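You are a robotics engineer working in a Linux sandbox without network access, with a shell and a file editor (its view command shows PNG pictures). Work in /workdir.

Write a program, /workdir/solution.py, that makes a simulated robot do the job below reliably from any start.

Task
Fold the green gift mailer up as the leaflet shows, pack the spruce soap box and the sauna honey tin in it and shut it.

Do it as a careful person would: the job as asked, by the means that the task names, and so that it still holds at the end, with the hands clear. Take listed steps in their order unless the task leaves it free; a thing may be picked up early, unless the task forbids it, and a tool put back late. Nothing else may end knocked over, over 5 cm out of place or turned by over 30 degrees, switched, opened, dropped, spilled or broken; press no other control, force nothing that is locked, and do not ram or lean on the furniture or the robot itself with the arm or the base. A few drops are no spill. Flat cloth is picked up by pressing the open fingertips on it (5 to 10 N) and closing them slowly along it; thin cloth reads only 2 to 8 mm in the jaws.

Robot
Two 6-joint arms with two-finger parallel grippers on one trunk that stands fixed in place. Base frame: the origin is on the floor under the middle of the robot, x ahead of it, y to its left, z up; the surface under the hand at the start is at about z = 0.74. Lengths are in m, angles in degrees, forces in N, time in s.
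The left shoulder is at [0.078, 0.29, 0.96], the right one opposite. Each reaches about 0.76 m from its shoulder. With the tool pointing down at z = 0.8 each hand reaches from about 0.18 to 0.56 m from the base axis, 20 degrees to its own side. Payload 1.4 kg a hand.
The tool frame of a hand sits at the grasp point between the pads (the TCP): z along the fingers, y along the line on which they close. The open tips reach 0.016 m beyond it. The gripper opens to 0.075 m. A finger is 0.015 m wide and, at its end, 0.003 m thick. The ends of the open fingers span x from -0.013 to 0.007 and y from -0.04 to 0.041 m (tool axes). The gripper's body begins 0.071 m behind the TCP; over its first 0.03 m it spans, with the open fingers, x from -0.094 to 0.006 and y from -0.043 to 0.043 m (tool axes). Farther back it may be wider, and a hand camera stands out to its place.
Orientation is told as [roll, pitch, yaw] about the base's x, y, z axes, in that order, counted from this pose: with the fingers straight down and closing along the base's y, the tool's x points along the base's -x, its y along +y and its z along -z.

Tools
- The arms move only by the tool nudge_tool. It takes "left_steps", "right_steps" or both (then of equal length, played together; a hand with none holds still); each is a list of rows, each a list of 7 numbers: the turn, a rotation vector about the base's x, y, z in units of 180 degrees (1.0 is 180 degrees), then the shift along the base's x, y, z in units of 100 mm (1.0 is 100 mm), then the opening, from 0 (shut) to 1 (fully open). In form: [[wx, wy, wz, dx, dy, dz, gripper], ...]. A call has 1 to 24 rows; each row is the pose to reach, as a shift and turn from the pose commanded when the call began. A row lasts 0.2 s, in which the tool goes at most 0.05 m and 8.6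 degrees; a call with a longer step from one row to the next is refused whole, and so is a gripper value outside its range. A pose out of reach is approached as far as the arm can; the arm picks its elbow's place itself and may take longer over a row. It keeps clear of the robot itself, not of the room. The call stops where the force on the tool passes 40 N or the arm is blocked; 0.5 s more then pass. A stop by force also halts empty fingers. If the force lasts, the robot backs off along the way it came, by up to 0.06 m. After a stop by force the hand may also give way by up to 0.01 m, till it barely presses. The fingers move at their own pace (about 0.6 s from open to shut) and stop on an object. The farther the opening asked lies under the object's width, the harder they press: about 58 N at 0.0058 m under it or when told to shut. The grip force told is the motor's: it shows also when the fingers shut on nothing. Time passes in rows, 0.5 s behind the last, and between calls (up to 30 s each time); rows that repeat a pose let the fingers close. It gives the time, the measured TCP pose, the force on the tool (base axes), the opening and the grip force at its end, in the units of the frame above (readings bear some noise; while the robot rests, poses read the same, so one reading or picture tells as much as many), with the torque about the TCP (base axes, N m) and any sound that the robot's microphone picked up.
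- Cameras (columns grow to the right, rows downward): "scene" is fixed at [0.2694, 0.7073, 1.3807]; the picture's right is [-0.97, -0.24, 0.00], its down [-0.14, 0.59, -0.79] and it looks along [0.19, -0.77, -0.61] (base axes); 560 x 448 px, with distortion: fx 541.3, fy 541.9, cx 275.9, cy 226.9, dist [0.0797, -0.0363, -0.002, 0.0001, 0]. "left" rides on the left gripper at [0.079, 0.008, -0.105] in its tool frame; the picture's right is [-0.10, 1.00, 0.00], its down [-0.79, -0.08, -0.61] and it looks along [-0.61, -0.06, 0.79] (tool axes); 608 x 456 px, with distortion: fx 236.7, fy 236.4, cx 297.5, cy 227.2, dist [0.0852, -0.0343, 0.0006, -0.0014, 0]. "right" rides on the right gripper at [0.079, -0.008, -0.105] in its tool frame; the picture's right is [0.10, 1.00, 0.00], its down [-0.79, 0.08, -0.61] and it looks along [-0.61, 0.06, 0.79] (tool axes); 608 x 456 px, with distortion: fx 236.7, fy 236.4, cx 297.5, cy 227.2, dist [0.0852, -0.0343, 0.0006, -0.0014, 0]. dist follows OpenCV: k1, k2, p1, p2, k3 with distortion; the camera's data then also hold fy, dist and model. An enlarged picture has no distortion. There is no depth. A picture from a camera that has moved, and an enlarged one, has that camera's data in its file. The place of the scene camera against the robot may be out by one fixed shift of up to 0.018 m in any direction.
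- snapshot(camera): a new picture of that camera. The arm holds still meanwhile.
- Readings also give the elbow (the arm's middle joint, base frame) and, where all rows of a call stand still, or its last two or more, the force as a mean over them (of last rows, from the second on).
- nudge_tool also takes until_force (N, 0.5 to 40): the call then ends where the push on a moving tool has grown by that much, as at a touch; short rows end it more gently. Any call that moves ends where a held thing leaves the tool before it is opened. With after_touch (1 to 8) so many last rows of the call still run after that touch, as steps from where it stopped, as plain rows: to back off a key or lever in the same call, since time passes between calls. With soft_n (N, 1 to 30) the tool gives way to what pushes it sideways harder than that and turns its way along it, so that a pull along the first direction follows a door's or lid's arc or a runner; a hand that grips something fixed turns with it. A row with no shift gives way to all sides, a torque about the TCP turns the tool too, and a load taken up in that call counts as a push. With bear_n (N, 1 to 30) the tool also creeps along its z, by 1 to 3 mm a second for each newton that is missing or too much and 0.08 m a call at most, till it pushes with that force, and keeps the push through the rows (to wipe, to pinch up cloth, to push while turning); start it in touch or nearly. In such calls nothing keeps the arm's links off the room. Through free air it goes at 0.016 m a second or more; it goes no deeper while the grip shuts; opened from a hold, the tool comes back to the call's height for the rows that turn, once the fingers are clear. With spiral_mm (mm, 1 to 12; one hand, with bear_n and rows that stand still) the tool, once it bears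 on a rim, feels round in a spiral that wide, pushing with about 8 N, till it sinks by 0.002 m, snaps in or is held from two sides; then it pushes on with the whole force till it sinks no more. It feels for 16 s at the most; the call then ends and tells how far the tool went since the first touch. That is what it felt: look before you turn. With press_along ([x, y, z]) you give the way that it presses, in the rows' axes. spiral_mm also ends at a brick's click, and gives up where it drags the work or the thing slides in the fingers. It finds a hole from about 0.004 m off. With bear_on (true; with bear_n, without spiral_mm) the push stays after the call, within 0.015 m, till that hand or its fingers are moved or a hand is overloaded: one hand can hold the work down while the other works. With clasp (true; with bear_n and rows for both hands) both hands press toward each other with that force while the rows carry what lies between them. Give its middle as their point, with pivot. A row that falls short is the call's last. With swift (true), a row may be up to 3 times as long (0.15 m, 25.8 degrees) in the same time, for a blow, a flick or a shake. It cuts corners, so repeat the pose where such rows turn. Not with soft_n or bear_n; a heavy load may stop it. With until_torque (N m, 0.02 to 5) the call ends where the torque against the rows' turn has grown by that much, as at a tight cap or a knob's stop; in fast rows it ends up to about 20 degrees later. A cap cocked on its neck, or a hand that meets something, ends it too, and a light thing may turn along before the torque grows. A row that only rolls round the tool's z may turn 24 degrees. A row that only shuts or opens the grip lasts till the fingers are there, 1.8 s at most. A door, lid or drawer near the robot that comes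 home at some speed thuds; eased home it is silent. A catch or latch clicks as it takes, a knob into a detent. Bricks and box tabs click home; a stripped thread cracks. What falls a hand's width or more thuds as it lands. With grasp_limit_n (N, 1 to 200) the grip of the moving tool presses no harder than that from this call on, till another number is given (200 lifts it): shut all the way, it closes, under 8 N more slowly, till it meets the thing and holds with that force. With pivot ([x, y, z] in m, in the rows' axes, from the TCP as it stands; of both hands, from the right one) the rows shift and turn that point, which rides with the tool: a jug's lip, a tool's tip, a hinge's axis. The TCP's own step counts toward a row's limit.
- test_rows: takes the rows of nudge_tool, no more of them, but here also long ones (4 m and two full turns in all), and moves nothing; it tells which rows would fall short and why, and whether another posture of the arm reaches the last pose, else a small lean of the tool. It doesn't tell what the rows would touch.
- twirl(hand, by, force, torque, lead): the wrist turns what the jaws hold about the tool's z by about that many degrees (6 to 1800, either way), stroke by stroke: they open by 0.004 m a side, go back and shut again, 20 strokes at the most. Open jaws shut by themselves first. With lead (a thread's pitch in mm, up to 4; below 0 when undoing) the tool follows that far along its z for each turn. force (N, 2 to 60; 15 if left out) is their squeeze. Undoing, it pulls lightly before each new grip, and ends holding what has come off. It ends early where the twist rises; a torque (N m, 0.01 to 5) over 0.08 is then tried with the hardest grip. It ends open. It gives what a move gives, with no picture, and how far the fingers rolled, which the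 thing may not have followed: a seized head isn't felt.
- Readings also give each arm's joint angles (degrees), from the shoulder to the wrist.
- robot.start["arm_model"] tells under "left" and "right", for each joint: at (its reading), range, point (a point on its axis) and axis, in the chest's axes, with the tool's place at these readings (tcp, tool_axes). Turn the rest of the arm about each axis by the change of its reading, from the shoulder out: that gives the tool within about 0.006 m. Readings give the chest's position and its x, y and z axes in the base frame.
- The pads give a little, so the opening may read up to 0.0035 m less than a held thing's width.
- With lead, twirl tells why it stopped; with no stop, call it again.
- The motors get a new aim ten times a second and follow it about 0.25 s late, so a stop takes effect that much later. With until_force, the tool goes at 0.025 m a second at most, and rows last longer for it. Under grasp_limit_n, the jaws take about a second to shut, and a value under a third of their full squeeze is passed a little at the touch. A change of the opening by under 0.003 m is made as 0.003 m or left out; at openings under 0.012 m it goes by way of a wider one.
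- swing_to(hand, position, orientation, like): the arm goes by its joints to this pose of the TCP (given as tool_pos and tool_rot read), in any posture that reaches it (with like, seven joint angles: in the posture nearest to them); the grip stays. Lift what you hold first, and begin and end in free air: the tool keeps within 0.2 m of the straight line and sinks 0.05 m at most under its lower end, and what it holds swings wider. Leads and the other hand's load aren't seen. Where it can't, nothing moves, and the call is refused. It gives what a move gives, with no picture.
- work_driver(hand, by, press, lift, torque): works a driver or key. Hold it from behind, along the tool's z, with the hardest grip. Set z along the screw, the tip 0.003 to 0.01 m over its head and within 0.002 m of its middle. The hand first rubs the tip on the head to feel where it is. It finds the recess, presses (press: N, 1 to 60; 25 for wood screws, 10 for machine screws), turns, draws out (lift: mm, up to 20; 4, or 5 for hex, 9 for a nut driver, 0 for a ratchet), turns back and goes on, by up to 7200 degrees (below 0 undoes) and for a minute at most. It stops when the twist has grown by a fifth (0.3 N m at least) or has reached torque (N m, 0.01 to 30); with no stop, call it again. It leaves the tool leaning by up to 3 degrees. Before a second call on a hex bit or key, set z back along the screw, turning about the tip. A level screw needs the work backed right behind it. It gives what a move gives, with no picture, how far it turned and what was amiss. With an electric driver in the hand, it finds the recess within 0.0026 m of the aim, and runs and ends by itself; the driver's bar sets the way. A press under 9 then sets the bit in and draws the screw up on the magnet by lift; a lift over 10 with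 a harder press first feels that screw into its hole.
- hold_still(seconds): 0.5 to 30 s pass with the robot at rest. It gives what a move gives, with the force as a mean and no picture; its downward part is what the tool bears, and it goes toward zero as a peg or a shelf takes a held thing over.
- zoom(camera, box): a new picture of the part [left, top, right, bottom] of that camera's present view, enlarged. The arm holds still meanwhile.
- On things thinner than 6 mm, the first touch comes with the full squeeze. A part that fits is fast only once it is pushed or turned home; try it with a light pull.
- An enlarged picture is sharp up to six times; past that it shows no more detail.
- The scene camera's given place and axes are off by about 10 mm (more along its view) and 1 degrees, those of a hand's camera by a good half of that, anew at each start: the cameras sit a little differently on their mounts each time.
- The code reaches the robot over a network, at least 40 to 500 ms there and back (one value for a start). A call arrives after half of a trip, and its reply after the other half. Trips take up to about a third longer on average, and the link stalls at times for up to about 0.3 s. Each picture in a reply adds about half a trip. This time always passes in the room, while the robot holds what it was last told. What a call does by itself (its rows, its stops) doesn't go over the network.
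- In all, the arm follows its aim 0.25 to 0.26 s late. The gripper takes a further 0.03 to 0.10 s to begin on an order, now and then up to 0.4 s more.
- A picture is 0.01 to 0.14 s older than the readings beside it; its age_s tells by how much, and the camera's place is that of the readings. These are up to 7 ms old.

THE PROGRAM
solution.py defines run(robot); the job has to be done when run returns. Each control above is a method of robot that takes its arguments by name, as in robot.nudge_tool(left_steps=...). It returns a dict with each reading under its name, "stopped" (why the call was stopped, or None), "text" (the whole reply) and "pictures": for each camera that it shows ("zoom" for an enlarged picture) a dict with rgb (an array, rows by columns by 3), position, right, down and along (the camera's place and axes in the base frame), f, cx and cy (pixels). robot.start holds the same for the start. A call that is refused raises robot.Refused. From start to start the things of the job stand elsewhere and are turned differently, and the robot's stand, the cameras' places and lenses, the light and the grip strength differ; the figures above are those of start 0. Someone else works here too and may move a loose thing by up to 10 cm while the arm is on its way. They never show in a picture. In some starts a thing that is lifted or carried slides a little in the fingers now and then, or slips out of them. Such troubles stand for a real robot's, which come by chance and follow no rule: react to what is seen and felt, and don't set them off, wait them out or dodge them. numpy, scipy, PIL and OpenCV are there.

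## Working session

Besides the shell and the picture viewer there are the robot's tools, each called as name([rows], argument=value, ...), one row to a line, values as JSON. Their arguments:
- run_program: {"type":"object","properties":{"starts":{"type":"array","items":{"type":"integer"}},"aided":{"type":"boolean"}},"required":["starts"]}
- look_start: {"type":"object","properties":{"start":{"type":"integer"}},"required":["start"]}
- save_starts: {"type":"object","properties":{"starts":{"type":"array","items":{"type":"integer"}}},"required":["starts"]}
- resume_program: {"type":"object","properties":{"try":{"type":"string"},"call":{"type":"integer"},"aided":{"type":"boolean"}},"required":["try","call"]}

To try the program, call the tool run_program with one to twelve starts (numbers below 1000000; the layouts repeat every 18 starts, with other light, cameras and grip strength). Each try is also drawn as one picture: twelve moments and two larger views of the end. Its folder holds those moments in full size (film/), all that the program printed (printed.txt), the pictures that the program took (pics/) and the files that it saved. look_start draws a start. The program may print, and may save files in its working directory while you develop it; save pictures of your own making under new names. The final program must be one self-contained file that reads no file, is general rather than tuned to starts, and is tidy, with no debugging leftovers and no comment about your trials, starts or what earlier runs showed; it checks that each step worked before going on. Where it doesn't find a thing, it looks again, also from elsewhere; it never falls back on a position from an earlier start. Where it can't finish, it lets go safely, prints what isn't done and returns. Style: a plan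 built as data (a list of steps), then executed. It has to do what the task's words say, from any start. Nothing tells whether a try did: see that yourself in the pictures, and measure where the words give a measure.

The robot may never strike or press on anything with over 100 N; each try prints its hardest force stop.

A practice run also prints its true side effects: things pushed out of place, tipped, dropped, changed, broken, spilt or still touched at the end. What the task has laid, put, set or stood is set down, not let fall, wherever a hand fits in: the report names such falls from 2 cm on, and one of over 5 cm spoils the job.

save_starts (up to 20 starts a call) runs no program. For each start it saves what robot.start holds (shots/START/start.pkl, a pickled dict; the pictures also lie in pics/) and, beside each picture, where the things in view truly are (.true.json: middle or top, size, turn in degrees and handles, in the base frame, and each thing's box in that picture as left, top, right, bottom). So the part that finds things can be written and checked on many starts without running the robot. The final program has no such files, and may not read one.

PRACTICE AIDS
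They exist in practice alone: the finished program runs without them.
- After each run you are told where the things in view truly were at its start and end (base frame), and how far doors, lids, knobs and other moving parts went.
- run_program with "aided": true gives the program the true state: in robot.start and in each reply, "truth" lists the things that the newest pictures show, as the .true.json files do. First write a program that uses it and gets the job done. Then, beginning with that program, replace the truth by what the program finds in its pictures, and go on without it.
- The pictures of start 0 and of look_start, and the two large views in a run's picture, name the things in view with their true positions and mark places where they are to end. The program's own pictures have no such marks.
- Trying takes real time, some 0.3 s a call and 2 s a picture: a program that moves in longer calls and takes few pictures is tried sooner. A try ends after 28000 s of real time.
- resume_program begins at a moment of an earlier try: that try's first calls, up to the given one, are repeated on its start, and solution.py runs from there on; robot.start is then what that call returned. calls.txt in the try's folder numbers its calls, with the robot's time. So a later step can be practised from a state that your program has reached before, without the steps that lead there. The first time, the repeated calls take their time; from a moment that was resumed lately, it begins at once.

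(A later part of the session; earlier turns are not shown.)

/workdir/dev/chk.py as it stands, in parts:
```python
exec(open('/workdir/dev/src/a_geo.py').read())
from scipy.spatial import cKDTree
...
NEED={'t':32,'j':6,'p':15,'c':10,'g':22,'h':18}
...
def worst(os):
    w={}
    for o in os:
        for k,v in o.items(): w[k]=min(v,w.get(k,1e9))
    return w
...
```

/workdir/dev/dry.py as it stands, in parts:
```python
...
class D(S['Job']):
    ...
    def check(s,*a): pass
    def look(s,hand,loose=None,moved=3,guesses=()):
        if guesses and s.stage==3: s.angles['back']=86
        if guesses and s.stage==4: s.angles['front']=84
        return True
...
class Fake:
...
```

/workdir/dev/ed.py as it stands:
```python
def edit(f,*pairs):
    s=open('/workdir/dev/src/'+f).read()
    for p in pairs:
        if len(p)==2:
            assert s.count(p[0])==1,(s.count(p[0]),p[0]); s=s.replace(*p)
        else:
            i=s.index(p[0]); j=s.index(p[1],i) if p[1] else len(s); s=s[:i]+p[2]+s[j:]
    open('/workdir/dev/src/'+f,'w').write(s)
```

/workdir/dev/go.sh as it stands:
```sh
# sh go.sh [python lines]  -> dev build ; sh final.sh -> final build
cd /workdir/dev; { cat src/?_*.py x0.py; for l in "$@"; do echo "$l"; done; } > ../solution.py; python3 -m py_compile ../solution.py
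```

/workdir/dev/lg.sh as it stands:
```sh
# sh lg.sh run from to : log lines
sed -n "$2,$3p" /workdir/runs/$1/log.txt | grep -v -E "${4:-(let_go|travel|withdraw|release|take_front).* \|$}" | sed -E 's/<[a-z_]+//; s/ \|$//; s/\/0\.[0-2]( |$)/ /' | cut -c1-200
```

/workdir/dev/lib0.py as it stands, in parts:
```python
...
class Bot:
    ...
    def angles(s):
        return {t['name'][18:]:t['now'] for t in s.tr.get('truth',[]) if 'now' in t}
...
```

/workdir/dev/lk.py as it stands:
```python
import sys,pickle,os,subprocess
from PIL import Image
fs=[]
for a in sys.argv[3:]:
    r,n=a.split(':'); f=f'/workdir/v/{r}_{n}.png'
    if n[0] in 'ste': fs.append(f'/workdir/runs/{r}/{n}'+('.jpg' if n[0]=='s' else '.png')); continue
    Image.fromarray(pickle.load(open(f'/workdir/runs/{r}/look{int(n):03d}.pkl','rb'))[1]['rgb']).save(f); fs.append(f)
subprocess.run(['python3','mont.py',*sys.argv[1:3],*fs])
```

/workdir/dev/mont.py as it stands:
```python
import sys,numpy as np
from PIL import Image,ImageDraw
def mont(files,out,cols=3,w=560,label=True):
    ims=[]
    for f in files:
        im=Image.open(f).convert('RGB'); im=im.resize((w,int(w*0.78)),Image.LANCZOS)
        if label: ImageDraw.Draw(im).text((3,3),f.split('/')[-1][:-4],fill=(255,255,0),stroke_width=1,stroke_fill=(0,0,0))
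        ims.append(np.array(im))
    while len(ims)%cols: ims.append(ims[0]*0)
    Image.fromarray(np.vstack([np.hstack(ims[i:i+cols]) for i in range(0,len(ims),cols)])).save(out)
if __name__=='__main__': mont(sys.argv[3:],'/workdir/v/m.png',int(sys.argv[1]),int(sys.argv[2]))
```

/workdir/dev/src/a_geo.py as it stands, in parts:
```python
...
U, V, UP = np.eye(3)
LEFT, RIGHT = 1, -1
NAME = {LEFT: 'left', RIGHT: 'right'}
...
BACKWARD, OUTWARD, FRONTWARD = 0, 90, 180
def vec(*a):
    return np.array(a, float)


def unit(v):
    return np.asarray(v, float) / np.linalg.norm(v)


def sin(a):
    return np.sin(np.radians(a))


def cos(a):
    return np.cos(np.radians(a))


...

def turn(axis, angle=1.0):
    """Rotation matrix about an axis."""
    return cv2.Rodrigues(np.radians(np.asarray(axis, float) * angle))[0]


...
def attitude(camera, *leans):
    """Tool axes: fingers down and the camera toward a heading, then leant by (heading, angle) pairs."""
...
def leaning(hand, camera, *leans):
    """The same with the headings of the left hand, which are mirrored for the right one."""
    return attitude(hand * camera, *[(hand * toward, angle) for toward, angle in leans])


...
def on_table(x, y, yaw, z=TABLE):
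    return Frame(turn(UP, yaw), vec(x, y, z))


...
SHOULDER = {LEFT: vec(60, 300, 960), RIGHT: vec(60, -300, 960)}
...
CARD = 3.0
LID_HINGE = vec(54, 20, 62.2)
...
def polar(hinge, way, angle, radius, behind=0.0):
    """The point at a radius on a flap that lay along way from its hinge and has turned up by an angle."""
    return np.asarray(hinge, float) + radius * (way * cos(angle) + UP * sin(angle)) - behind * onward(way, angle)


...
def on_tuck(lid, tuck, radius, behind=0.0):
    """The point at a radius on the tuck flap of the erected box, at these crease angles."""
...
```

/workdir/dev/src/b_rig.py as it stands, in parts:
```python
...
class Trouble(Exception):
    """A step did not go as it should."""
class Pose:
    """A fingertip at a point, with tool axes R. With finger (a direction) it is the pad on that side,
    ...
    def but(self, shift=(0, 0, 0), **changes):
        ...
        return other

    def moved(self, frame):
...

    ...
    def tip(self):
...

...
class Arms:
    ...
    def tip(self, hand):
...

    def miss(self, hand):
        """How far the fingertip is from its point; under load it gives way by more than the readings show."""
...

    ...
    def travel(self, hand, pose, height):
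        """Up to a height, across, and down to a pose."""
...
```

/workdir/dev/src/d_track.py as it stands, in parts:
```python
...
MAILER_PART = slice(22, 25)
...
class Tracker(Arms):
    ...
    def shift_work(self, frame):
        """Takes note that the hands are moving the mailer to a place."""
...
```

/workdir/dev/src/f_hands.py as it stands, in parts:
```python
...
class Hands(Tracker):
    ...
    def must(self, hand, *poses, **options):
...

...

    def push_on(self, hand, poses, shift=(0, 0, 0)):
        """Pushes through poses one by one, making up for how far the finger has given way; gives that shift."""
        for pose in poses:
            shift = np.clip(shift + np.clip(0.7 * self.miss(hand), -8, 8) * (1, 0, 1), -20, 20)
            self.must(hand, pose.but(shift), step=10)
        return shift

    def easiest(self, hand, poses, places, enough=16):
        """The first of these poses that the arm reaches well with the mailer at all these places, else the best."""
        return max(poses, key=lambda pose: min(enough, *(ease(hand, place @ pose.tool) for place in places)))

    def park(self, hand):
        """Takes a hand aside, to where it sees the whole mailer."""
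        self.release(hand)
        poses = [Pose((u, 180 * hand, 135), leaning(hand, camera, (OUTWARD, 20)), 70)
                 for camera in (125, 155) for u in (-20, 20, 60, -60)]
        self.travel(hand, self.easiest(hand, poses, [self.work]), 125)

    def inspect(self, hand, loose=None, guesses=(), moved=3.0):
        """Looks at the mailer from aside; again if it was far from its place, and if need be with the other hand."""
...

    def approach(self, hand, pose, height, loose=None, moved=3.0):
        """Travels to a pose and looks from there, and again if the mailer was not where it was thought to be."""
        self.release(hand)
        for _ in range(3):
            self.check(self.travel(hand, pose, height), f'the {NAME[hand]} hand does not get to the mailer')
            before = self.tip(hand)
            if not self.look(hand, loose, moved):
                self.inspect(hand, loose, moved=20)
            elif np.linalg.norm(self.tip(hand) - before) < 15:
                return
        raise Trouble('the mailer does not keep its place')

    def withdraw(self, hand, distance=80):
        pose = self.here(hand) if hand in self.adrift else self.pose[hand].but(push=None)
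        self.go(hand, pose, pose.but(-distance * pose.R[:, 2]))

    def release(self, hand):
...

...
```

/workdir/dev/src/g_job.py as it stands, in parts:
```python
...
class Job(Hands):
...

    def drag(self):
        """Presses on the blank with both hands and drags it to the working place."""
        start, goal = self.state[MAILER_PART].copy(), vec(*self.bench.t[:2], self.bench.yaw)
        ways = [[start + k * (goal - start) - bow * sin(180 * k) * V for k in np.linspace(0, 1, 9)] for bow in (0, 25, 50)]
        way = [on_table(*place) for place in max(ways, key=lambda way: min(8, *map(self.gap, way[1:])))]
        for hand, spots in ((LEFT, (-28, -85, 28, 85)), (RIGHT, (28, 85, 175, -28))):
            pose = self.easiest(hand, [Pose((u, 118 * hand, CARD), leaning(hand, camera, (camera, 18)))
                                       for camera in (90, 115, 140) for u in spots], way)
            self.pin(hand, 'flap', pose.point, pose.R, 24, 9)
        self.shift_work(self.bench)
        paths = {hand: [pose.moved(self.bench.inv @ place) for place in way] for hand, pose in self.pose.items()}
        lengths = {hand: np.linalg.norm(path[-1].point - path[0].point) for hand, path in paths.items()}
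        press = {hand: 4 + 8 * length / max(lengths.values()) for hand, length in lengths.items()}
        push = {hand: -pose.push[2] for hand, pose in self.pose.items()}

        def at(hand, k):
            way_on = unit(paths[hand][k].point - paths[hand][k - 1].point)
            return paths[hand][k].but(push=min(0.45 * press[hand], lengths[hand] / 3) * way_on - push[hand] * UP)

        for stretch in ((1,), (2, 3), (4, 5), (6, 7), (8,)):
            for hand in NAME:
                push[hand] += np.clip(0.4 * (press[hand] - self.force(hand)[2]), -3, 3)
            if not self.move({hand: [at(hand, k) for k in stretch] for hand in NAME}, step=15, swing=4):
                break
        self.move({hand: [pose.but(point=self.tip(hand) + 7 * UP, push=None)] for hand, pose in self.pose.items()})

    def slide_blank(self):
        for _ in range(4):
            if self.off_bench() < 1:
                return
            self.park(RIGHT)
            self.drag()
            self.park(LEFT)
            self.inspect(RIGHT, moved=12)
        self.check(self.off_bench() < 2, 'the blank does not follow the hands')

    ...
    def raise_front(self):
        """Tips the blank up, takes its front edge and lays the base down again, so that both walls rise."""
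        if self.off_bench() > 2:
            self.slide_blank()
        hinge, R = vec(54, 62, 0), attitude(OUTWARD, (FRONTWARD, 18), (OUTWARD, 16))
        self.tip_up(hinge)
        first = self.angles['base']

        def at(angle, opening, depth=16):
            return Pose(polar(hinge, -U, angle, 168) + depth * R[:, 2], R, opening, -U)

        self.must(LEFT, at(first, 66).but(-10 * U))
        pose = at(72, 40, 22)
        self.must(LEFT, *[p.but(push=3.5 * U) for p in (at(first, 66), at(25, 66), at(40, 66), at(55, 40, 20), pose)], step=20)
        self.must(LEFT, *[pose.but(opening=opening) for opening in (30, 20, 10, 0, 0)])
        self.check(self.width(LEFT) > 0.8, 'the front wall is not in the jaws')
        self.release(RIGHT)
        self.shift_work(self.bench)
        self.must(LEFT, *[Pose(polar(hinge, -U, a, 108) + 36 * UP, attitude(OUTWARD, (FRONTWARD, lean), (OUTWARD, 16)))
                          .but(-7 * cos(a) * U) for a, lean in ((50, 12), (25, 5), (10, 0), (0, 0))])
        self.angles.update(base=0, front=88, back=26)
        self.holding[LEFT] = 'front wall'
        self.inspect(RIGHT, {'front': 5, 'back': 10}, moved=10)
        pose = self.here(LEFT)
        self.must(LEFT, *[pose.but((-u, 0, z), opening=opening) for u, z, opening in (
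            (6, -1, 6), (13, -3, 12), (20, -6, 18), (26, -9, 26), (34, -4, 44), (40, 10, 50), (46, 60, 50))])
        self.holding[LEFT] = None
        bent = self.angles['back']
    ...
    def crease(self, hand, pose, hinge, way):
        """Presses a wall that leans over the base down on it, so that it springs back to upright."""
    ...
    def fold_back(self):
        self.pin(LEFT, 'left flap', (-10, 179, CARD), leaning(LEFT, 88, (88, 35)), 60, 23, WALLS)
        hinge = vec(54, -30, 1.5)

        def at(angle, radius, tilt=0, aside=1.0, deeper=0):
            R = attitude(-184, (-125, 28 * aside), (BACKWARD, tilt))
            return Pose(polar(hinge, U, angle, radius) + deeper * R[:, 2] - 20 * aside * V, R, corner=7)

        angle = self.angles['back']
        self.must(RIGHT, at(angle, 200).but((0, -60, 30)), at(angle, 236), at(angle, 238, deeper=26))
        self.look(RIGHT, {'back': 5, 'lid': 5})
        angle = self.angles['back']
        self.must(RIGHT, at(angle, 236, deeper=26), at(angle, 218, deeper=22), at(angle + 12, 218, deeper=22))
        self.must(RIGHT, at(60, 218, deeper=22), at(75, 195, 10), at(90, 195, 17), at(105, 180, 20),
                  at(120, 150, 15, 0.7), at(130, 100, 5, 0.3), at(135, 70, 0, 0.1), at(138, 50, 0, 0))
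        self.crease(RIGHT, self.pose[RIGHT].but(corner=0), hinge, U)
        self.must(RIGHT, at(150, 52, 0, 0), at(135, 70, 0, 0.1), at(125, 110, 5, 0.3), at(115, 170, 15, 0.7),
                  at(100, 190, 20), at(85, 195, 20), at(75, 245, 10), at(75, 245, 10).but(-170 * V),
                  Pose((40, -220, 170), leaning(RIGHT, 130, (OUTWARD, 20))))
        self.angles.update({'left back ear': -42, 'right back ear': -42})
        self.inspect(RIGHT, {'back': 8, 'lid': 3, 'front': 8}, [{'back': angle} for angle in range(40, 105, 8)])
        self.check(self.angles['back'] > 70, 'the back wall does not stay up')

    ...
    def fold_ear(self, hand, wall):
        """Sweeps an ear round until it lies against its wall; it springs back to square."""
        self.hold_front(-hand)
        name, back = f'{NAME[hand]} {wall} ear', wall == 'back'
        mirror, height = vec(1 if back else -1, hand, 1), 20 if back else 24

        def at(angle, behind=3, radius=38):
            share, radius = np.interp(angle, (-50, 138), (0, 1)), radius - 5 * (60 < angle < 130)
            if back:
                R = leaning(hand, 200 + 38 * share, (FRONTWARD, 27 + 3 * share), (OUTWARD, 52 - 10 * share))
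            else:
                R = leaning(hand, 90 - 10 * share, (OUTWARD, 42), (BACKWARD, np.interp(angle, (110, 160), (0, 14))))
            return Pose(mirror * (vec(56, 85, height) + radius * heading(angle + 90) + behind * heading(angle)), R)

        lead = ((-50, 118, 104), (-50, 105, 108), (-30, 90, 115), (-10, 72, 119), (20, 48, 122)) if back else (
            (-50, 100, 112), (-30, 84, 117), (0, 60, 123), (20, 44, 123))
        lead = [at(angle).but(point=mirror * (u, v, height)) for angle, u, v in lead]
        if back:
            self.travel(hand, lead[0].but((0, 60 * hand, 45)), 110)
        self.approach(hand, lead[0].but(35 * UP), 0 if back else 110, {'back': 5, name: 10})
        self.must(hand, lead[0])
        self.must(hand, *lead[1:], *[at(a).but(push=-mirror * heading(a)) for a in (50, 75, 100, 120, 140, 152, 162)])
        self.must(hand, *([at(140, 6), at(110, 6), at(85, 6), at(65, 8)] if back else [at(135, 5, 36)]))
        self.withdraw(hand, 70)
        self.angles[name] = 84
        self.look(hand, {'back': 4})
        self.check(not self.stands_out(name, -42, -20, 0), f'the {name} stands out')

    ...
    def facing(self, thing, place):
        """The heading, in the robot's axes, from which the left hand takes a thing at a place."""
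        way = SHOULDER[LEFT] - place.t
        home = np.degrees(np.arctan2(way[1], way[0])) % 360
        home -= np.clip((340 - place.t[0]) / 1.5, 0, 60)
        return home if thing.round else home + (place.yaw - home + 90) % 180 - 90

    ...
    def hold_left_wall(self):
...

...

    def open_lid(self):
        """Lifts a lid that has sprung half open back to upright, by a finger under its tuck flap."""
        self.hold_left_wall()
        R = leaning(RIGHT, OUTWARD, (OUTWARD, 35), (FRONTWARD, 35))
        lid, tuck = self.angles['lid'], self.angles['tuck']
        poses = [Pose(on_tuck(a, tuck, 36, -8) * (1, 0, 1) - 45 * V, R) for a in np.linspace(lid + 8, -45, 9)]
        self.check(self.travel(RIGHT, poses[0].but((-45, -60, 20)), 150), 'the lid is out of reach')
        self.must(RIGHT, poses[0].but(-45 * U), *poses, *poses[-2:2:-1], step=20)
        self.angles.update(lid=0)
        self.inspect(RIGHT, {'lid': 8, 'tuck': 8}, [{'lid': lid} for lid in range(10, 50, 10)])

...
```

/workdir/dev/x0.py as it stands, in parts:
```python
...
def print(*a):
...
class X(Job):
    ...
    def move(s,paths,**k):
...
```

```bash
cd /workdir/dev; sh lg.sh 081_start11 398 447 "travel|let_go|withdraw|pin"; grep -h -B2 "ckpt 22" ../runs/081*/log.txt | grep look | cut -c1-100
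```

```text
418  look l 0.89 d-1,3,0 W392,-75,-6 L=51/48
425 open_lid r -13,-46,135 e-4,-1,0 F3,1,-1 g0/40.2 | B=89 L=-4 T=53
427  look r 0.96 d3,-2,0 W393,-73,-7 L=-4/-4 T=100/53
429 shut r 19,10,174 e-5,-10,-1 F-1,0,2 g38 | lw=98 L=-18 T=58 M(396,-84,10,-5,6) SOAP(397,-113,25,-6,6) TIN(393,-29,15,-57,6)
430 shut r -31,15,123 e-2,-5,-1 F3,3,-1 g38 | lw=94 L=-4 T=53 M(396,-84,1,-5,0) SOAP(397,-115,12,-6,0)
431 push_on r -31,14,109 e0,-6,0 F0,-1,2 g38 
432 push_on r -30,16,97 e2,-4,2 F0,0,2 g38 
433 shut r -38,17,71 e5,-3,5 F1,1,2 g38 
434 shut r -60,18,70 e-4,-2,-1 F2,2,-2 g42 
435 shut r -70,17,69 e-6,-3,-3 F1,2,-2 g42 
436 shut r -75,15,52 e-9,-5,-6 F1,0,2 g42 
437 shut r -80,14,35 e-14,-6,-9 F0,0,2 g42 
438 shut r -82,15,29 e-16,-5,-11 F1,0,5 g42/1.5
443  look r 0.98 d-3,1,-1 W394,-73,-6 L=-3/-4 T=56/53
Trouble in the step "shut the lid": the lid has not stayed shut.
452  look l 0.97 d0,0,-1 W395,-74,-6 L=-5/-4
457 shut r 38,16,198 e-6,-4,0 F3,2,1 g39 
458 shut r -32,14,124 e-2,-6,0 F1,1,2 g39/0.5 | L=35 T=98
459 push_on r -32,14,107 e-2,-6,-1 F-3,-1,4 g39/0.6 | L=42 T=112
460 push_on r -29,16,98 e0,-4,2 F-2,-1,4 g39/0.9 | T=122
461 shut r -33,18,75 e7,-2,8 F0,-1,6 g39/2.4 | L=55 T=127
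462 shut r -54,20,74 e2,0,3 F4,3,1 g40/0.7 | B=91 L=60 T=106
463 shut r -62,20,74 e2,0,2 F4,1,1 g43/1.6 | L=62
464 shut r -69,18,57 e-3,-2,-1 F-1,-1,4 g43/0.9 | L=75 T=101
465 shut r -63,22,49 e3,2,5 F-3,-3,12 g44/2.3 | L=78
466 shut r -59,24,47 e7,4,7 F-3,-4,16 g42/4.2 | T=99
471  look r 0.82 d-1,0,1 W394,-73,-5 L=91/78 T=90/100
== ckpt 22 call 472 t=600.1 shut the lid | B=91 F=90 lbe=90 lfe=90 li=86 lo=90 lt=94 lw=94 L=78 rbe=90 rfe=90 ri=100 ro=90 rt=81 rw=94 T=99 396,-84,1,-5,0
DONE
560  look r 0.81 d-4,-9,1 W387,-82,-9 L=91/91 T=90/nan |
471  look r 0.82 d-1,0,1 W394,-73,-5 L=91/78 T=90/100 |
465  look r 0.77 d0,-6,1 W389,-76,-9 L=91/91 T=90/88 |
418  look r 0.73 d4,-4,1 W384,-72,-10 L=91/92 T=90/88 |
483  look r 0.78 d-4,-4,1 W386,-67,-9 L=91/92 T=90/88 |
413  look r 0.80 d5,-1,-1 W389,-75,-12 L=91/89 T=90/91 |
```

```bash
cd /workdir/dev; python3 lk.py 3 500 081_start11:471 081_start0:453 081_start14:465 081_start11:409 081_start11:427 081_start11:end 2>&1 | tail -1
```

```text
(no output)
```

View /workdir/v/m.png

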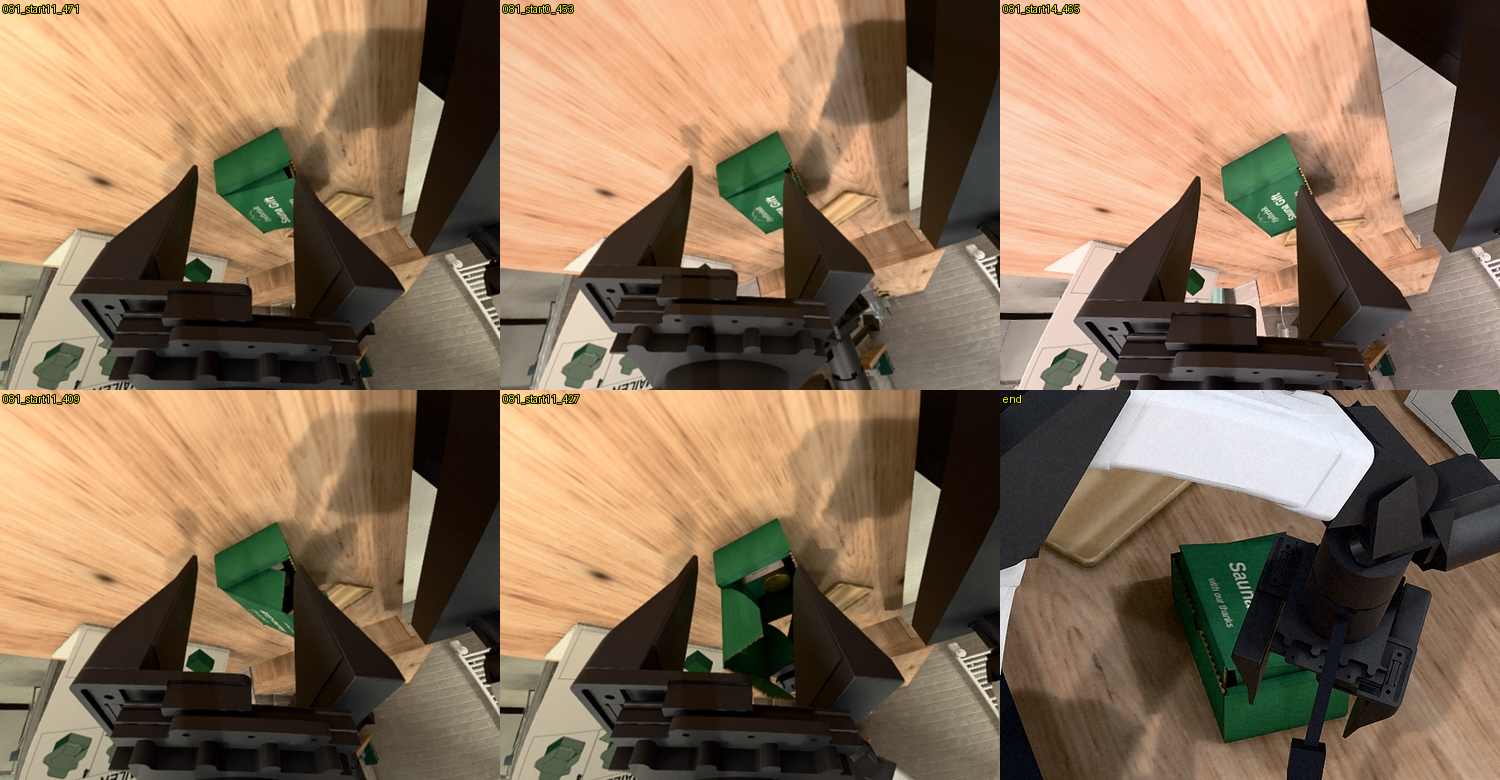

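```bash
cd /workdir/dev; grep -n "^def \|^[A-Z_, ]* = " src/a_geo.py | cut -c1-110 | head -40; python3 - <<'E'
from ed import edit
edit('a_geo.py',("def turn(",'''def bearing(way):
    return np.degrees(np.arctan2(way[1], way[0]))


def turn('''))
edit('f_hands.py',
("    def push_on(","    def easiest(",'''    def push_on(self, hand, poses):
        """Pushes through poses one by one, making up for how far the finger has given way; gives that shift."""
        shift = np.zeros(3)
        for pose in poses:
            shift = np.clip(shift + np.clip(0.7 * self.miss(hand), -8, 8) * (1, 0, 1), -20, 20)
            self.must(hand, pose.but(shift), step=10)
        return shift

'''),
("def park(self, hand):","def park(self, hand, aside=180):"),("Pose((u, 180 * hand, 135)","Pose((u, aside * hand, 135)"),
("    def approach(","    def withdraw(",'''    def approach(self, hand, pose, height, loose=None, guesses=()):
        """Travels to a pose and looks from there, and again if the mailer was not where it was thought to be."""
        self.release(hand)
        inspected = False
        for _ in range(4):
            self.check(self.travel(hand, pose, height), f'the {NAME[hand]} hand does not get to the mailer')
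            before = self.tip(hand)
            if not self.look(hand, loose, guesses=guesses) and not inspected:
                self.inspect(hand, loose, guesses, 20)
                inspected = True
            elif np.linalg.norm(self.tip(hand) - before) < 15:
                return
        raise Trouble('the mailer does not keep its place')

'''))
edit('g_job.py',
("    def drag(","    def slide_blank(",'''    def press_flap(self, hand, spots, way):
        """Sets a hand on a side flap, leaning the way that it is to go, so that the fingers trail and do not jam."""
        def pose(point, camera, lean):
            ahead = bearing((self.work.inv @ self.bench)(point) - point)
            return Pose(point, attitude(hand * camera, (hand * camera, lean), (ahead, 7)))

        best = self.easiest(hand, [pose(vec(u, 118 * hand, CARD), camera, lean)
                                   for lean in (0, 10, 20) for camera in (90, 115, 140) for u in spots], way, 13)
        self.pin(hand, 'flap', best.point, best.R, 24, 9)

    def drag(self):
        """Presses on the blank with both hands and drags it to the working place."""
        start, goal = self.state[MAILER_PART].copy(), vec(*self.bench.t[:2], self.bench.yaw)
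        ways = [[start + k * (goal - start) - bow * sin(180 * k) * V for k in np.linspace(0, 1, 9)] for bow in (0, 25, 50)]
        way = [on_table(*place) for place in max(ways, key=lambda way: min(8, *map(self.gap, way[1:])))]
        self.press_flap(LEFT, (-28, -85, 28, 85), way)
        self.press_flap(RIGHT, (28, 85, 175, -28), way)
        self.shift_work(self.bench)
        paths = {hand: [pose.moved(self.bench.inv @ place) for place in way] for hand, pose in self.pose.items()}
        lengths = {hand: np.linalg.norm(path[-1].point - path[0].point) for hand, path in paths.items()}
        self.pose = {hand: path[0] for hand, path in paths.items()}

        def next_push(hand):
            press, push = 5 + 7 * lengths[hand] / max(lengths.values()), self.pose[hand].push
            pull = (push + 0.22 * self.miss(hand)) * (1, 1, 0)
            down = np.clip(0.4 * (press - self.force(hand)[2]), -3, 3) - push[2]
            return pull / max(1, np.linalg.norm(pull) / (0.8 * press)) - down * UP

        for stretch in ((1,), (2, 3), (4, 5), (6, 7), (8,), (8,), (8,)):
            if not self.move({hand: [paths[hand][k].but(push=next_push(hand)) for k in stretch] for hand in NAME},
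                             step=15, swing=4):
                break
        self.move({hand: [pose.but(point=self.tip(hand) + 7 * UP, push=None)] for hand, pose in self.pose.items()})

'''),
("        first = self.angles['base']\n","        self.must(RIGHT, self.pose[RIGHT].but(push=self.pose[RIGHT].push + 5 * UP))\n        first = self.angles['base']\n"),
(".but(-7 * cos(a) * U) for a, lean in ((50, 12), (25, 5), (10, 0), (0, 0))])",".but(-drawn * U) for a, lean, drawn in ((58, 14, 34), (28, 6, 36), (12, 0, 26), (0, 0, 12))])"),
("        hinge = vec(54, -30, 1.5)\n","        self.crease(RIGHT,",'''        hinge, first = vec(54, -30, 1.5), self.angles['back']

        def at(angle, radius, tilt=0, aside=1.0, behind=0):
            R = attitude(-184, (-125, 28 * aside), (BACKWARD, tilt))
            return Pose(polar(hinge, U, angle, radius, behind) - 20 * min(1, aside) * V, R, corner=7)

        under = at(first, 194, 8, 1.8, 30)
        way = ((45, 188, 8, 1.7, 28), (60, 182, 8, 1.5, 22), (75, 185, 12, 1.2, 12), (90, 195, 17), (105, 180, 20),
               (120, 150, 15, 0.7), (130, 100, 5, 0.3), (135, 70, 0, 0.1), (138, 50, 0, 0))
        self.check(self.travel(RIGHT, under.but((0, -130, 30)), 0), 'the lid is out of reach')
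        self.must(RIGHT, under.but(-70 * V), under, *[at(*values) for values in way if values[0] > first + 8])
'''),
("""        way = SHOULDER[LEFT] - place.t
        home = np.degrees(np.arctan2(way[1], way[0])) % 360
        home -= np.clip((340 - place.t[0]) / 1.5, 0, 60)
""","""        home = bearing(SHOULDER[LEFT] - place.t) % 360 - np.clip((340 - place.t[0]) / 1.5, 0, 60)
"""),
("        self.approach(hand, lead[0].but(35 * UP), 0 if back else 110, {'back': 5, name: 10})","        self.approach(hand, lead[0].but(35 * UP), 0 if back else 110, {'back': 5, name: 10}, [{name: -25}, {name: -8}])"),
("        self.park(RIGHT)\n        self.release(LEFT)\n","        self.park(RIGHT, 250)\n        self.release(LEFT)\n"),
("    def open_lid(","",'''    def view_lid(self):
        """Looks along the lid's hinge to see how far lid and tuck flap are turned."""
        guesses = [{'lid': lid, 'tuck': 58 if lid < 60 else 143 - 0.6 * lid} for lid in range(-6, 91, 8)]
        self.approach(RIGHT, Pose((-8, -135, 125), leaning(RIGHT, OUTWARD, (OUTWARD, 38)), 74), 0,
                      {'lid': 5, 'tuck': 4}, guesses)

    def open_lid(self):
        """Lifts a lid that has sprung half open back to upright, by a finger under its tuck flap."""
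        self.hold_left_wall()
        R = leaning(RIGHT, OUTWARD, (OUTWARD, 35), (FRONTWARD, 35))
        lid, tuck = self.angles['lid'], self.angles['tuck']
        poses = [Pose(on_tuck(a, tuck, 36, -8) * (1, 0, 1) - 45 * V, R) for a in np.linspace(lid + 8, -45, 9)]
        self.check(self.travel(RIGHT, poses[0].but((-45, -60, 20)), 150), 'the lid is out of reach')
        self.must(RIGHT, poses[0].but(-45 * U), *poses, *poses[-2:2:-1], step=20)
        self.must(RIGHT, poses[3].but(-90 * V))
        self.angles.update(lid=0)
        self.view_lid()

    def shut(self):
        """The jaws lead the tuck flap down behind the front wall, then one finger presses the lid home. The flap
        is bent no further than it must be, since its spring is what holds the lid."""
        if self.angles['lid'] > 25:
            self.open_lid()
        self.hold_left_wall()

        def finger(point, lean, opening, push):
            return Pose(point, leaning(RIGHT, OUTWARD, (OUTWARD, 25), (FRONTWARD, lean)), opening, -U, push, corner=7)

        def at(lid, tuck, behind=2, force=2.5):
            lean = np.interp(lid + tuck / 2, (22, 80, 108, 122), (10, 27, 22, 31))
            return finger(on_tuck(lid, tuck, 35, behind), lean, 39, force * unit(LID_HINGE - on_tuck(lid, tuck, 35)))

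        lid, tuck = self.angles['lid'], self.angles['tuck']
        if self.tip(RIGHT)[1] < -100:
            self.must(RIGHT, at(lid, tuck, 46, 0).but(-150 * V))
        self.must(RIGHT, at(lid, tuck, 46, 0), at(lid, tuck, 13, 0))
        self.must(RIGHT, at(lid + 3, tuck + 4), *[at(*both) for both in ((8, 64), (16, 78), (25, 92), (33, 102))], step=10)
        self.push_on(RIGHT, [at(*both) for both in ((39, 106), (44, 109), (49, 111), (53, 112), (57, 112), (60, 111),
                                                     (63, 110), (66, 108), (69, 106))])
        for u, height, force in ((-56, 71, 1), (-64, 72, 2), (-66, 58, 3), (-66, 44, 5), (-66, 40, 9)):
            self.must(RIGHT, finger((u, LID_HINGE[1], height), 35, 42, -force * UP), step=10)
        self.withdraw(RIGHT)
        self.angles.update(lid=90, tuck=90)
        self.park(LEFT, 230)
        self.must(RIGHT, self.pose[RIGHT].but(point=vec(-90, -130, 120)))
        self.view_lid()
        self.check(self.angles['lid'] > 85, 'the lid has not stayed shut')
'''))
E
cat > t4.py <<'E'
from dry import *
M=[(276,-104,14),(377,-184,23),(302,-144,1),(271,-176,-34),(296,-153,28),(277,-71,26),(256,-75,4),(251,-126,10),(216,-218,-12),(376,-231,14),(305,-172,-27),(372,-132,-9),(388,-31,-22),(351,-133,-16),(301,-71,13),(429,-152,-36),(284,-105,11),(384,-171,2)]
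for k,m in enumerate(M):
    R=Fake(*m); R.job=b=D(R); b.stage=1; b.bench=S['on_table'](376,-105 if k not in(1,4,9,17) else -170,-22); b.park(-1)
    o=[]; p0=b.pin
    def pin(h,w,p,Rr,*a): o.append(f"u{p[0]:.0f} cam{S['bearing'](Rr[:,0]):.0f} lean{np.degrees(np.arccos(-Rr[2,2])):.0f}"); p0(h,w,p,Rr,*a)
    b.pin=pin; b.drag()
    w=worst(list(R.seen.values())); print(k,o,{n:round(v) for n,v in w.items() if n[0] in 'jpgh' and v<NEED[n[0]]+3})
E
python3 t4.py; for p in "385 -105 -22" "400 -180 -20"; do python3 dry.py $p 0 card | grep -E "^[23] " | grep -E "raise_front|fold_back"| cut -c1-170; done;  python3 dry.py 386 -70 -8 3 card | grep -E "^17 "| cut -c1-170; python3 dry.py 396 -150 -9 3 | grep -E "^12 "| cut -c1-170
```

```text
10:U, V, UP = np.eye(3)
11:LEFT, RIGHT = 1, -1
12:NAME = {LEFT: 'left', RIGHT: 'right'}
13:TABLE = 740.0
14:BACKWARD, OUTWARD, FRONTWARD = 0, 90, 180
17:def vec(*a):
21:def unit(v):
25:def sin(a):
29:def cos(a):
33:def heading(a):
37:def turn(axis, angle=1.0):
42:def turn_of(R):
47:def attitude(camera, *leans):
50:    R = np.column_stack([x, np.cross(-UP, x), -UP])
52:        R = turn(heading(toward + 90), angle) @ R
56:def leaning(hand, camera, *leans):
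82:def on_table(x, y, yaw, z=TABLE):
87:SHOULDER = {LEFT: vec(60, 300, 960), RIGHT: vec(60, -300, 960)}
88:UPPER_ARM, FOREARM, WRIST, TOOL, TOOL_SIDE, ELBOW_ZERO = 264.0, 252.2, 73.9, 166.4, 43.7, 13.76
89:JOINT_LOW, JOINT_HIGH = vec(-148, -88, 25, -88, 2, -118), vec(173, 118, 175, 88, 178, 118)
90:SAG = vec(0, 0.1, 0.06, 0.7, 1.9, 0.8)                      # degrees per N m that the readings miss
91:DRAG = vec(0.05, 0.22, 0.17, 0.7, 0.62, 0.85)               # degrees by which friction holds a joint back
92:GIVE = SAG + np.degrees(1 / vec(280, 300, 250, 35, 13, 8))  # degrees per N m in all
95:def joints(hand, tool):
114:def arm_at(hand, q):
133:def ease(hand, tool):
142:def loaded(hand, tool, at, force):
152:CARD = 3.0
153:LID_HINGE = vec(54, 20, 62.2)
156:def blank():
184:PANELS = blank()
187:def folded(angles):
196:def outlines(angles):
201:def polar(hinge, way, angle, radius, behind=0.0):
206:def onward(way, angle):
211:def on_tuck(lid, tuck, radius, behind=0.0):
0 ['u28 cam92 lean19', 'u28 cam-90 lean7'] {}
1 ['u-85 cam90 lean7', 'u28 cam-90 lean7'] {}
2 ['u-28 cam90 lean7', 'u28 cam-90 lean7'] {'guard': 2}
3 ['u-28 cam90 lean7', 'u85 cam-90 lean7'] {}
4 ['u-28 cam91 lean10', 'u28 cam-90 lean7'] {'pL': 2}
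5 ['u28 cam91 lean8', 'u28 cam-90 lean7'] {}
6 ['u28 cam92 lean19', 'u28 cam-90 lean7'] {}
7 ['u28 cam92 lean20', 'u28 cam-90 lean7'] {}
8 ['u28 cam90 lean7', 'u85 cam-90 lean7'] {'pR': 1, 'guard': 23}
9 ['u-85 cam90 lean7', 'u28 cam-90 lean7'] {}
10 ['u-28 cam90 lean7', 'u28 cam-90 lean7'] {'guard': 18}
11 ['u-28 cam90 lean7', 'u28 cam-90 lean7'] {'guard': 4}
12 ['u-28 cam90 lean7', 'u28 cam-90 lean7'] {'guard': 15}
13 ['u-28 cam90 lean7', 'u28 cam-90 lean7'] {'guard': 7}
14 ['u-28 cam90 lean7', 'u28 cam-90 lean7'] {}
15 ['u-28 cam90 lean7', 'u28 cam-90 lean7'] {'guard': 5}
16 ['u28 cam92 lean19', 'u28 cam-90 lean7'] {}
17 ['u-85 cam90 lean7', 'u28 cam-90 lean7'] {}
2 park:832<inspect:837<raise_front:1083 cL:front=5
2 raise_front:1085 cL:front=1
3 fold_back:1116 cR:tuck=-1
2 lift_edge:1038<tip_up:1054<raise_front:1065 jL=-99 jload=-99
2 park:832<inspect:837<raise_front:1083 cL:front=4
2 raise_front:1085 cL:front=2
3 fold_back:1116 cR:tuck=-0
3 fold_back:1118 jR=2
17 shut:1472 cR:tuck=-1
12 pick:1344<pack:1363 tL=33
12 pick:1349<pack:1363 tL=14
12 pick:1351<pack:1363 tL=5
12 pick:1353<pack:1363 tL=8
```

```bash
cd /workdir/dev; sed -i "s/^    w=worst.*/    print(k,[(key[1],n,round(v)) for key,w in R.seen.items() for n,v in w.items() if n[0] in 'jpgh' and v<NEED[n[0]]-4])/" t4.py; python3 t4.py | grep -v "\[\]" | cut -c1-260; grep -n "guard" -B1 -A6 chk.py | head -40; cat src/?_*.py | sed -n '1116,1118p' | cut -c1-120
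```

```text
2 [('approach:848<pin:873<press_flap:983', 'guard', 15), ('pin:876<press_flap:983<drag:991', 'guard', 15), ('pin:881<press_flap:983<drag:991', 'guard', 16), ('drag:1004', 'guard', 2), ('drag:1007', 'guard', 4)]
4 [('approach:848<pin:873<press_flap:983', 'pL', 2), ('pin:876<press_flap:983<drag:990', 'pL', 2), ('pin:881<press_flap:983<drag:990', 'pL', 2), ('pin:876<press_flap:983<drag:991', 'pL', 2), ('pin:881<press_flap:983<drag:991', 'pL', 2)]
8 [('park:832', 'pR', 9), ('approach:848<pin:873<press_flap:983', 'pR', 1), ('pin:876<press_flap:983<drag:990', 'pR', 9), ('pin:881<press_flap:983<drag:990', 'pR', 9)]
11 [('approach:848<pin:873<press_flap:983', 'guard', 12), ('pin:876<press_flap:983<drag:991', 'guard', 12), ('pin:881<press_flap:983<drag:991', 'guard', 14), ('drag:1004', 'guard', 4), ('drag:1007', 'guard', 10)]
12 [('pin:876<press_flap:983<drag:991', 'guard', 15), ('pin:881<press_flap:983<drag:991', 'guard', 15), ('drag:1004', 'guard', 17)]
13 [('approach:848<pin:873<press_flap:983', 'guard', 10), ('pin:876<press_flap:983<drag:991', 'guard', 10), ('pin:881<press_flap:983<drag:991', 'guard', 15), ('drag:1004', 'guard', 7), ('drag:1007', 'guard', 8)]
15 [('approach:848<pin:873<press_flap:983', 'guard', 8), ('pin:876<press_flap:983<drag:991', 'guard', 7), ('pin:881<press_flap:983<drag:991', 'guard', 9), ('drag:1004', 'guard', 5), ('drag:1007', 'guard', 7)]
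3-np.set_printoptions(precision=1,suppress=True,linewidth=200)
4:GX=np.load('/workdir/dev/guard_x.npy').reshape(-1,7); LK=[0,1,1,1,2,2,3]
5-def joint_room(hand, tool):
6-    q = joints(hand, tool)
7-    return -99.0 if q is None else min((q - JOINT_LOW).min(), (JOINT_HIGH - q).min())
8-def segd(a0,a1,b0,b1):
9-    d1=a1-a0; d2=b1-b0; r=a0-b0
10-    a=(d1*d1).sum(-1)+1e-12; e=(d2*d2).sum(-1)+1e-12; f=(d2*r).sum(-1); c=(d1*r).sum(-1); b=(d1*d2).sum(-1)
--
19-    return np.vstack([a,P[2]]),np.vstack([b,P[3]]),np.r_[GX[:,6],33]
20:def guard(c1,c2): return (segd(c1[0][:,None],c1[1][:,None],c2[0][None],c2[1][None])-c1[2][:,None]-c2[2][None]).min()
21-_c={}
22-def cloud(g,h=1):
23-    g=round(g/2)*2
24-    if (g,h) in _c: return _c[g,h]
25-    P=[]
26-    for z in (16,12,8,2,-4,-10,-18,-26,-35,-44,-55):
--
67-        if fr: d,k=card(t[0](Pt),Pt,fr,touch); o[f'c{n}:{k}']=d
68:    if len(cs)==2: o['guard']=guard(cs[1],cs[-1]); o['hh']=cKDTree(Ps[1]).query(Ps[-1])[0].min()-3
69-    return o
70-NEED={'t':32,'j':6,'p':15,'c':10,'g':22,'h':18}
71-def slack(o): return min((v-NEED[k[0]])*(2 if k[0]=='j' else 1) for k,v in o.items())
72-def fmt(o): return ' '.join(f'{k}={v:.0f}' for k,v in o.items() if v<NEED[k[0]]+25)
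73-def worst(os):
74-    w={}
        self.must(RIGHT, under.but(-70 * V), under, *[at(*values) for values in way if values[0] > first + 8])
        self.crease(RIGHT, self.pose[RIGHT].but(corner=0), hinge, U)
        self.must(RIGHT, at(150, 52, 0, 0), at(135, 70, 0, 0.1), at(125, 110, 5, 0.3), at(115, 170, 15, 0.7),
```

```bash
cd /workdir/dev; python3 - <<'E'
from ed import edit
edit('g_job.py',("        def pose(point, camera, lean):","        self.pin(hand, 'flap'",'''        def pose(point, camera, lean):
            ahead = unit((self.work.inv @ self.bench)(point) - point)
            return Pose(point, leaning(hand, camera, (camera, lean), (BACKWARD, 7 * ahead[0])))

        best = self.easiest(hand, [pose(vec(u, 126 * hand, CARD), camera, lean)
                                   for lean in (7, 14, 22) for camera in (90, 115, 140) for u in spots], way, 20)
'''),("at(100, 190, 20), at(85, 195, 20), at(75, 245, 10), at(75, 245, 10).but(-170 * V),","at(100, 190, 20), at(85, 195, 17), at(74, 205, 8), at(74, 205, 8).but(-170 * V),"))
edit('a_geo.py',('''def bearing(way):
    return np.degrees(np.arctan2(way[1], way[0]))


''',''))
edit('g_job.py',("        home = bearing(SHOULDER[LEFT] - place.t) % 360 -","        x, y, _ = SHOULDER[LEFT] - place.t\n        home = np.degrees(np.arctan2(y, x)) % 360 -"))
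E
sed -i "s/S\['bearing'\](Rr\[:,0\])/np.degrees(np.arctan2(Rr[1,0],Rr[0,0]))/; s/print(k,\[/print(k,o,[/; s/(key\[1\],n/(key[1][:8],n/" t4.py; python3 t4.py | cut -c1-200; for p in "385 -105 -22" "400 -180 -20"; do python3 dry.py $p 0 card | grep -E "^[3] " | cut -c1-170; done; grep -n "o\['p'+\|'p'" chk.py | head -3 | cut -c1-300
```

```text
0 ['u28 cam92 lean15', 'u28 cam-91 lean9'] []
1 ['u-28 cam92 lean16', 'u28 cam-114 lean12'] []
2 ['u-28 cam91 lean10', 'u28 cam-90 lean8'] []
3 ['u-28 cam90 lean7', 'u175 cam-90 lean8'] []
4 ['u-28 cam140 lean5', 'u28 cam-114 lean11'] [('approach', 'pL', -19), ('pin:872<', 'pL', -18), ('pin:877<', 'pL', -19), ('pin:872<', 'pL', -19), ('pin:877<', 'pL', -19), ('drag:100', 'pL', -17)]
5 ['u28 cam91 lean9', 'u28 cam-90 lean8'] []
6 ['u28 cam92 lean15', 'u28 cam-91 lean9'] []
7 ['u28 cam93 lean23', 'u28 cam-91 lean10'] []
8 ['u28 cam91 lean15', 'u85 cam-91 lean8'] [('park:828', 'pR', 9), ('approach', 'pR', 2), ('pin:872<', 'pR', 9), ('pin:877<', 'pR', 9)]
9 ['u-28 cam91 lean9', 'u28 cam-114 lean10'] []
10 ['u-28 cam90 lean7', 'u28 cam-90 lean8'] []
11 ['u-28 cam91 lean8', 'u28 cam-89 lean9'] []
12 ['u-28 cam90 lean7', 'u28 cam-90 lean7'] []
13 ['u-28 cam91 lean8', 'u28 cam-90 lean7'] []
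14 ['u28 cam91 lean15', 'u28 cam-90 lean7'] []
15 ['u-28 cam89 lean10', 'u28 cam-89 lean10'] []
16 ['u28 cam92 lean15', 'u28 cam-91 lean9'] []
17 ['u-85 cam91 lean9', 'u28 cam-89 lean10'] []
3 fold_back:1112 cR:tuck=-1
3 fold_back:1112 cR:tuck=-0
64:        cs[h]=c; Pt=cloud(t[1],h); Ps[h]=T(Pt); o['p'+n]=platform(Ps[h],c)
70:NEED={'t':32,'j':6,'p':15,'c':10,'g':22,'h':18}
```

```bash
cd /workdir/dev; grep -n "def platform" -A10 chk.py | cut -c1-260; sed -n 14,19p chk.py | cut -c1-200; sed -n 114,131p src/a_geo.py
```

```text
40:def platform(P,c):
41-    f=lambda X:np.linalg.norm(np.maximum(np.stack([X[:,0]-134,X[:,2]-844],-1),0),axis=-1)
42-    return min(f(P).min()-28,(np.minimum(f(c[0]),f(c[1]))-c[2])[1:6].min()-25)
43-POLY={k:np.array(v[3],float) for k,v in PANELS.items()}
44-def paneld(Q,poly):
45-    a=poly; d=np.roll(poly,-1,0)-a; r=Q[:,None,:2]-a; t=np.clip((r*d).sum(-1)/(d*d).sum(-1),0,1); e=np.linalg.norm(r-t[...,None]*d,axis=-1).min(1)
46-    y=r[...,1]; cr=((y>0)!=(y-d[:,1]>0))&(r[...,0]<y*d[:,0]/np.where(d[:,1]==0,1e-9,d[:,1])); ins=cr.sum(1)%2==1
47-    return np.hypot(np.where(ins,0,e),Q[:,2]-1.5)-1.5
48-def card(Pm,Pt,fr,touch=()):
49-    """min distance hand cloud (mailer frame) to panels; touched panels count only for points >30 mm behind the tip"""
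50-    o={}; far=Pt[:,2]<-14
    q=joints(h,T)
    if q is None: return None
    _,P,A=arm_at(h,q); n=A[1]; d3=unit(P[3]-P[2]); d4=unit(P[4]-P[3]); x0=-h*A[4]; R=T.R; z=R[:,2]
    F=np.array([(P[3],np.cross(n,d3),h*n,d3),(P[4],x0,h*n,d4),(P[4],x0,h*np.cross(z,x0),z),(T.t,R[:,0],h*R[:,1],z)])[LK]
    a=F[:,0]+np.einsum('kij,ki->kj',F[:,1:],GX[:,:3]); b=F[:,0]+np.einsum('kij,ki->kj',F[:,1:],GX[:,3:6])
    return np.vstack([a,P[2]]),np.vstack([b,P[3]]),np.r_[GX[:,6],33]
def arm_at(hand, q):
    """Tool frame, and a point on and the axis of each joint."""
    out, across = heading(-hand * q[0]), heading(90 - hand * q[0])

    def way(a):
        return out * sin(a) + UP * cos(a)

    pitch, side = q[1] + q[2] + q[3], hand * (q[4] - 90)
    p2 = SHOULDER[hand] + 20 * out
    p3 = p2 + UPPER_ARM * way(q[1])
    p4 = p3 + FOREARM * way(q[1] + q[2] - ELBOW_ZERO)
    w = p4 + WRIST * way(pitch)
    z, x0 = way(pitch) * cos(side) + across * sin(side), way(pitch + 90)
    x = x0 * cos(q[5]) - hand * np.cross(z, x0) * sin(q[5])
    tool = Frame(np.column_stack([x, np.cross(z, x), z]), w + TOOL * z + TOOL_SIDE * x)
    points = np.array([SHOULDER[hand], p2, p3, p4, w, w])
    return tool, points, np.array([-hand * UP, across, across, across, -hand * x0, -hand * z])
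```

```bash
cd /workdir/dev; python3 - <<'E'
from ed import edit
edit('g_job.py',("(-28, -85, 28, 85)","(-28, 0, -85, 28, 85)"),("(7, 14, 22) for camera in (90, 115, 140) for u in spots], way, 20)","(7, 14, 22, 30) for camera in (90, 115, 140) for u in spots], way[::2], 20)"))
E
python3 t4.py | cut -c1-200 | grep -v "\[\]"; sh go.sh; cat res.sh; sh res.sh 081_start0 21
```

```text
8 ['u28 cam91 lean15', 'u85 cam-91 lean8'] [('park:828', 'pR', 9), ('approach', 'pR', 2), ('pin:872<', 'pR', 9), ('pin:877<', 'pR', 9)]
# sh res.sh rundir stage [call] : append checkpoint to solution.py; plan goes on at stage+1
python3 - "$@" <<'P'
import sys,base64,re,pickle
d='/workdir/runs/'+sys.argv[1]; n=int(sys.argv[3] if len(sys.argv)>3 else re.search(rf'== ckpt {sys.argv[2]} call (\d+)',open(d+'/log.txt').read())[1])
f=open(d+'/states.pkl','rb'); S={}
try:
    while 1: k,v=pickle.load(f); S[k]=v
except EOFError: pass
open('/workdir/solution.py','a').write(f"\nCK=({sys.argv[2]!r},{n},{base64.b64encode(pickle.dumps(S[n]))!r})\n"); print(sys.argv[1],'call',n)
P
081_start0 call 438
```

resume_program(try="081_start0", call=438, aided=true)

```text
start 0: the program ran to its end; ended at 642 s after 30 calls; force stops 0; side effects: none; picture: runs/082_start0/film.png
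truly, at the start (base frame, m): green gift mailer middle [0.276, -0.104, 0.741], turned -76.0 degrees; spruce soap box middle [0.388, 0.231, 0.753], turned 119.0 degrees; green gift mailer inside top [0.28, -0.103, 0.743], turned -76.0 degrees; sauna honey tin middle [0.304, 0.191, 0.753], turned 109.0 degrees; green gift mailer back wall middle [0.358, -0.084, 0.741], turned to -0.0 degrees (shut 90.0, open 0.0); green gift mailer right back ear middle [0.383, -0.19, 0.741], turned to 0.0 degrees (shut 90.0, open 0.0); green gift mailer left back ear middle [0.331, 0.021, 0.741], turned to 0.0 degrees (shut 90.0, open 0.0); small order tray middle [0.348, 0.212, 0.745], turned 115.0 degrees; green gift mailer lid middle [0.439, -0.064, 0.741], turned to -0.0 degrees (shut 90.0, open 0.0); green gift mailer right outer wall middle [0.304, -0.22, 0.741], turned to -0.0 degrees (shut 90.0, open 0.0); green gift mailer front wall middle [0.194, -0.124, 0.741], turned to 0.0 degrees (shut 90.0, open 0.0); green gift mailer left outer wall middle [0.248, 0.011, 0.741], turned to -0.0 degrees (shut 90.0, open 0.0); green gift mailer left inner wall middle [0.232, 0.076, 0.741], turned to 0.0 degrees (shut 90.0, open 0.0); green gift mailer left wall top middle [0.24, 0.044, 0.741], turned to 0.0 degrees (shut 90.0, open 0.0); green gift mailer right lid wing middle [0.463, -0.161, 0.741], turned to 0.0 degrees (shut 90.0, open 0.0); green gift mailer right wall top middle [0.313, -0.253, 0.741], turned to 0.0 degrees (shut 90.0, open 0.0)
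truly, at the end (base frame, m): green gift mailer middle [0.391, -0.061, 0.741], turned -98.0 degrees; spruce soap box middle [0.393, -0.092, 0.752], turned 173.0 degrees; green gift mailer inside top [0.395, -0.061, 0.743], turned -98.0 degrees; sauna honey tin middle [0.392, -0.025, 0.752], turned 155.0 degrees; green gift mailer right wall top middle [0.379, -0.145, 0.803], turned to 79.7 degrees (shut 90.0, open 0.0); green gift mailer right outer wall middle [0.379, -0.149, 0.772], turned to 89.6 degrees (shut 90.0, open 0.0); green gift mailer right lid wing middle [0.381, -0.136, 0.779], turned to 92.8 degrees (shut 90.0, open 0.0); green gift mailer right inner wall middle [0.38, -0.142, 0.774], turned to 99.5 degrees (shut 90.0, open 0.0); green gift mailer right front ear middle [0.349, -0.141, 0.771], turned to 89.5 degrees (shut 90.0, open 0.0); green gift mailer right back ear middle [0.409, -0.149, 0.77], turned to 89.5 degrees (shut 90.0, open 0.0); green gift mailer left wall top middle [0.402, 0.024, 0.802], turned to 92.8 degrees (shut 90.0, open 0.0); green gift mailer lid middle [0.391, -0.061, 0.802], turned to 89.8 degrees (shut 90.0, open 0.0); small order tray middle [0.35, 0.212, 0.745], turned 116.0 degrees; green gift mailer left outer wall middle [0.403, 0.027, 0.772], turned to 89.6 degrees (shut 90.0, open 0.0); green gift mailer tuck flap middle [0.34, -0.054, 0.774], turned to 89.8 degrees (shut 90.0, open 0.0); green gift mailer left front ear middle [0.372, 0.028, 0.771], turned to 89.5 degrees (shut 90.0, open 0.0)
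truly, parts that move: green gift mailer back wall turns from 90 (shut) to 0 (open) degrees: -0 at the start, -0 to 163.5 on the way, 91.1 at the end; green gift mailer right back ear turns from 90 (shut) to 0 (open) degrees: 0 at the start, -78.8 to 166.9 on the way, 89.5 at the end; green gift mailer left back ear turns from 90 (shut) to 0 (open) degrees: 0 at the start, -78.8 to 166.7 on the way, 89.5 at the end; green gift mailer lid turns from 90 (shut) to 0 (open) degrees: -0 at the start, -9.9 to 91.5 on the way, 89.8 at the end; green gift mailer right outer wall turns from 90 (shut) to 0 (open) degrees: -0 at the start, -0 to 90.4 on the way, 89.6 at the end; green gift mailer front wall turns from 90 (shut) to 0 (open) degrees: 0 at the start, 0 to 156.8 on the way, 89.3 at the end; green gift mailer left outer wall turns from 90 (shut) to 0 (open) degrees: -0 at the start, -0 to 90.5 on the way, 89.6 at the end; green gift mailer left inner wall turns from 90 (shut) to 0 (open) degrees: 0 at the start, 0 to 111.3 on the way, 86.5 at the end
```

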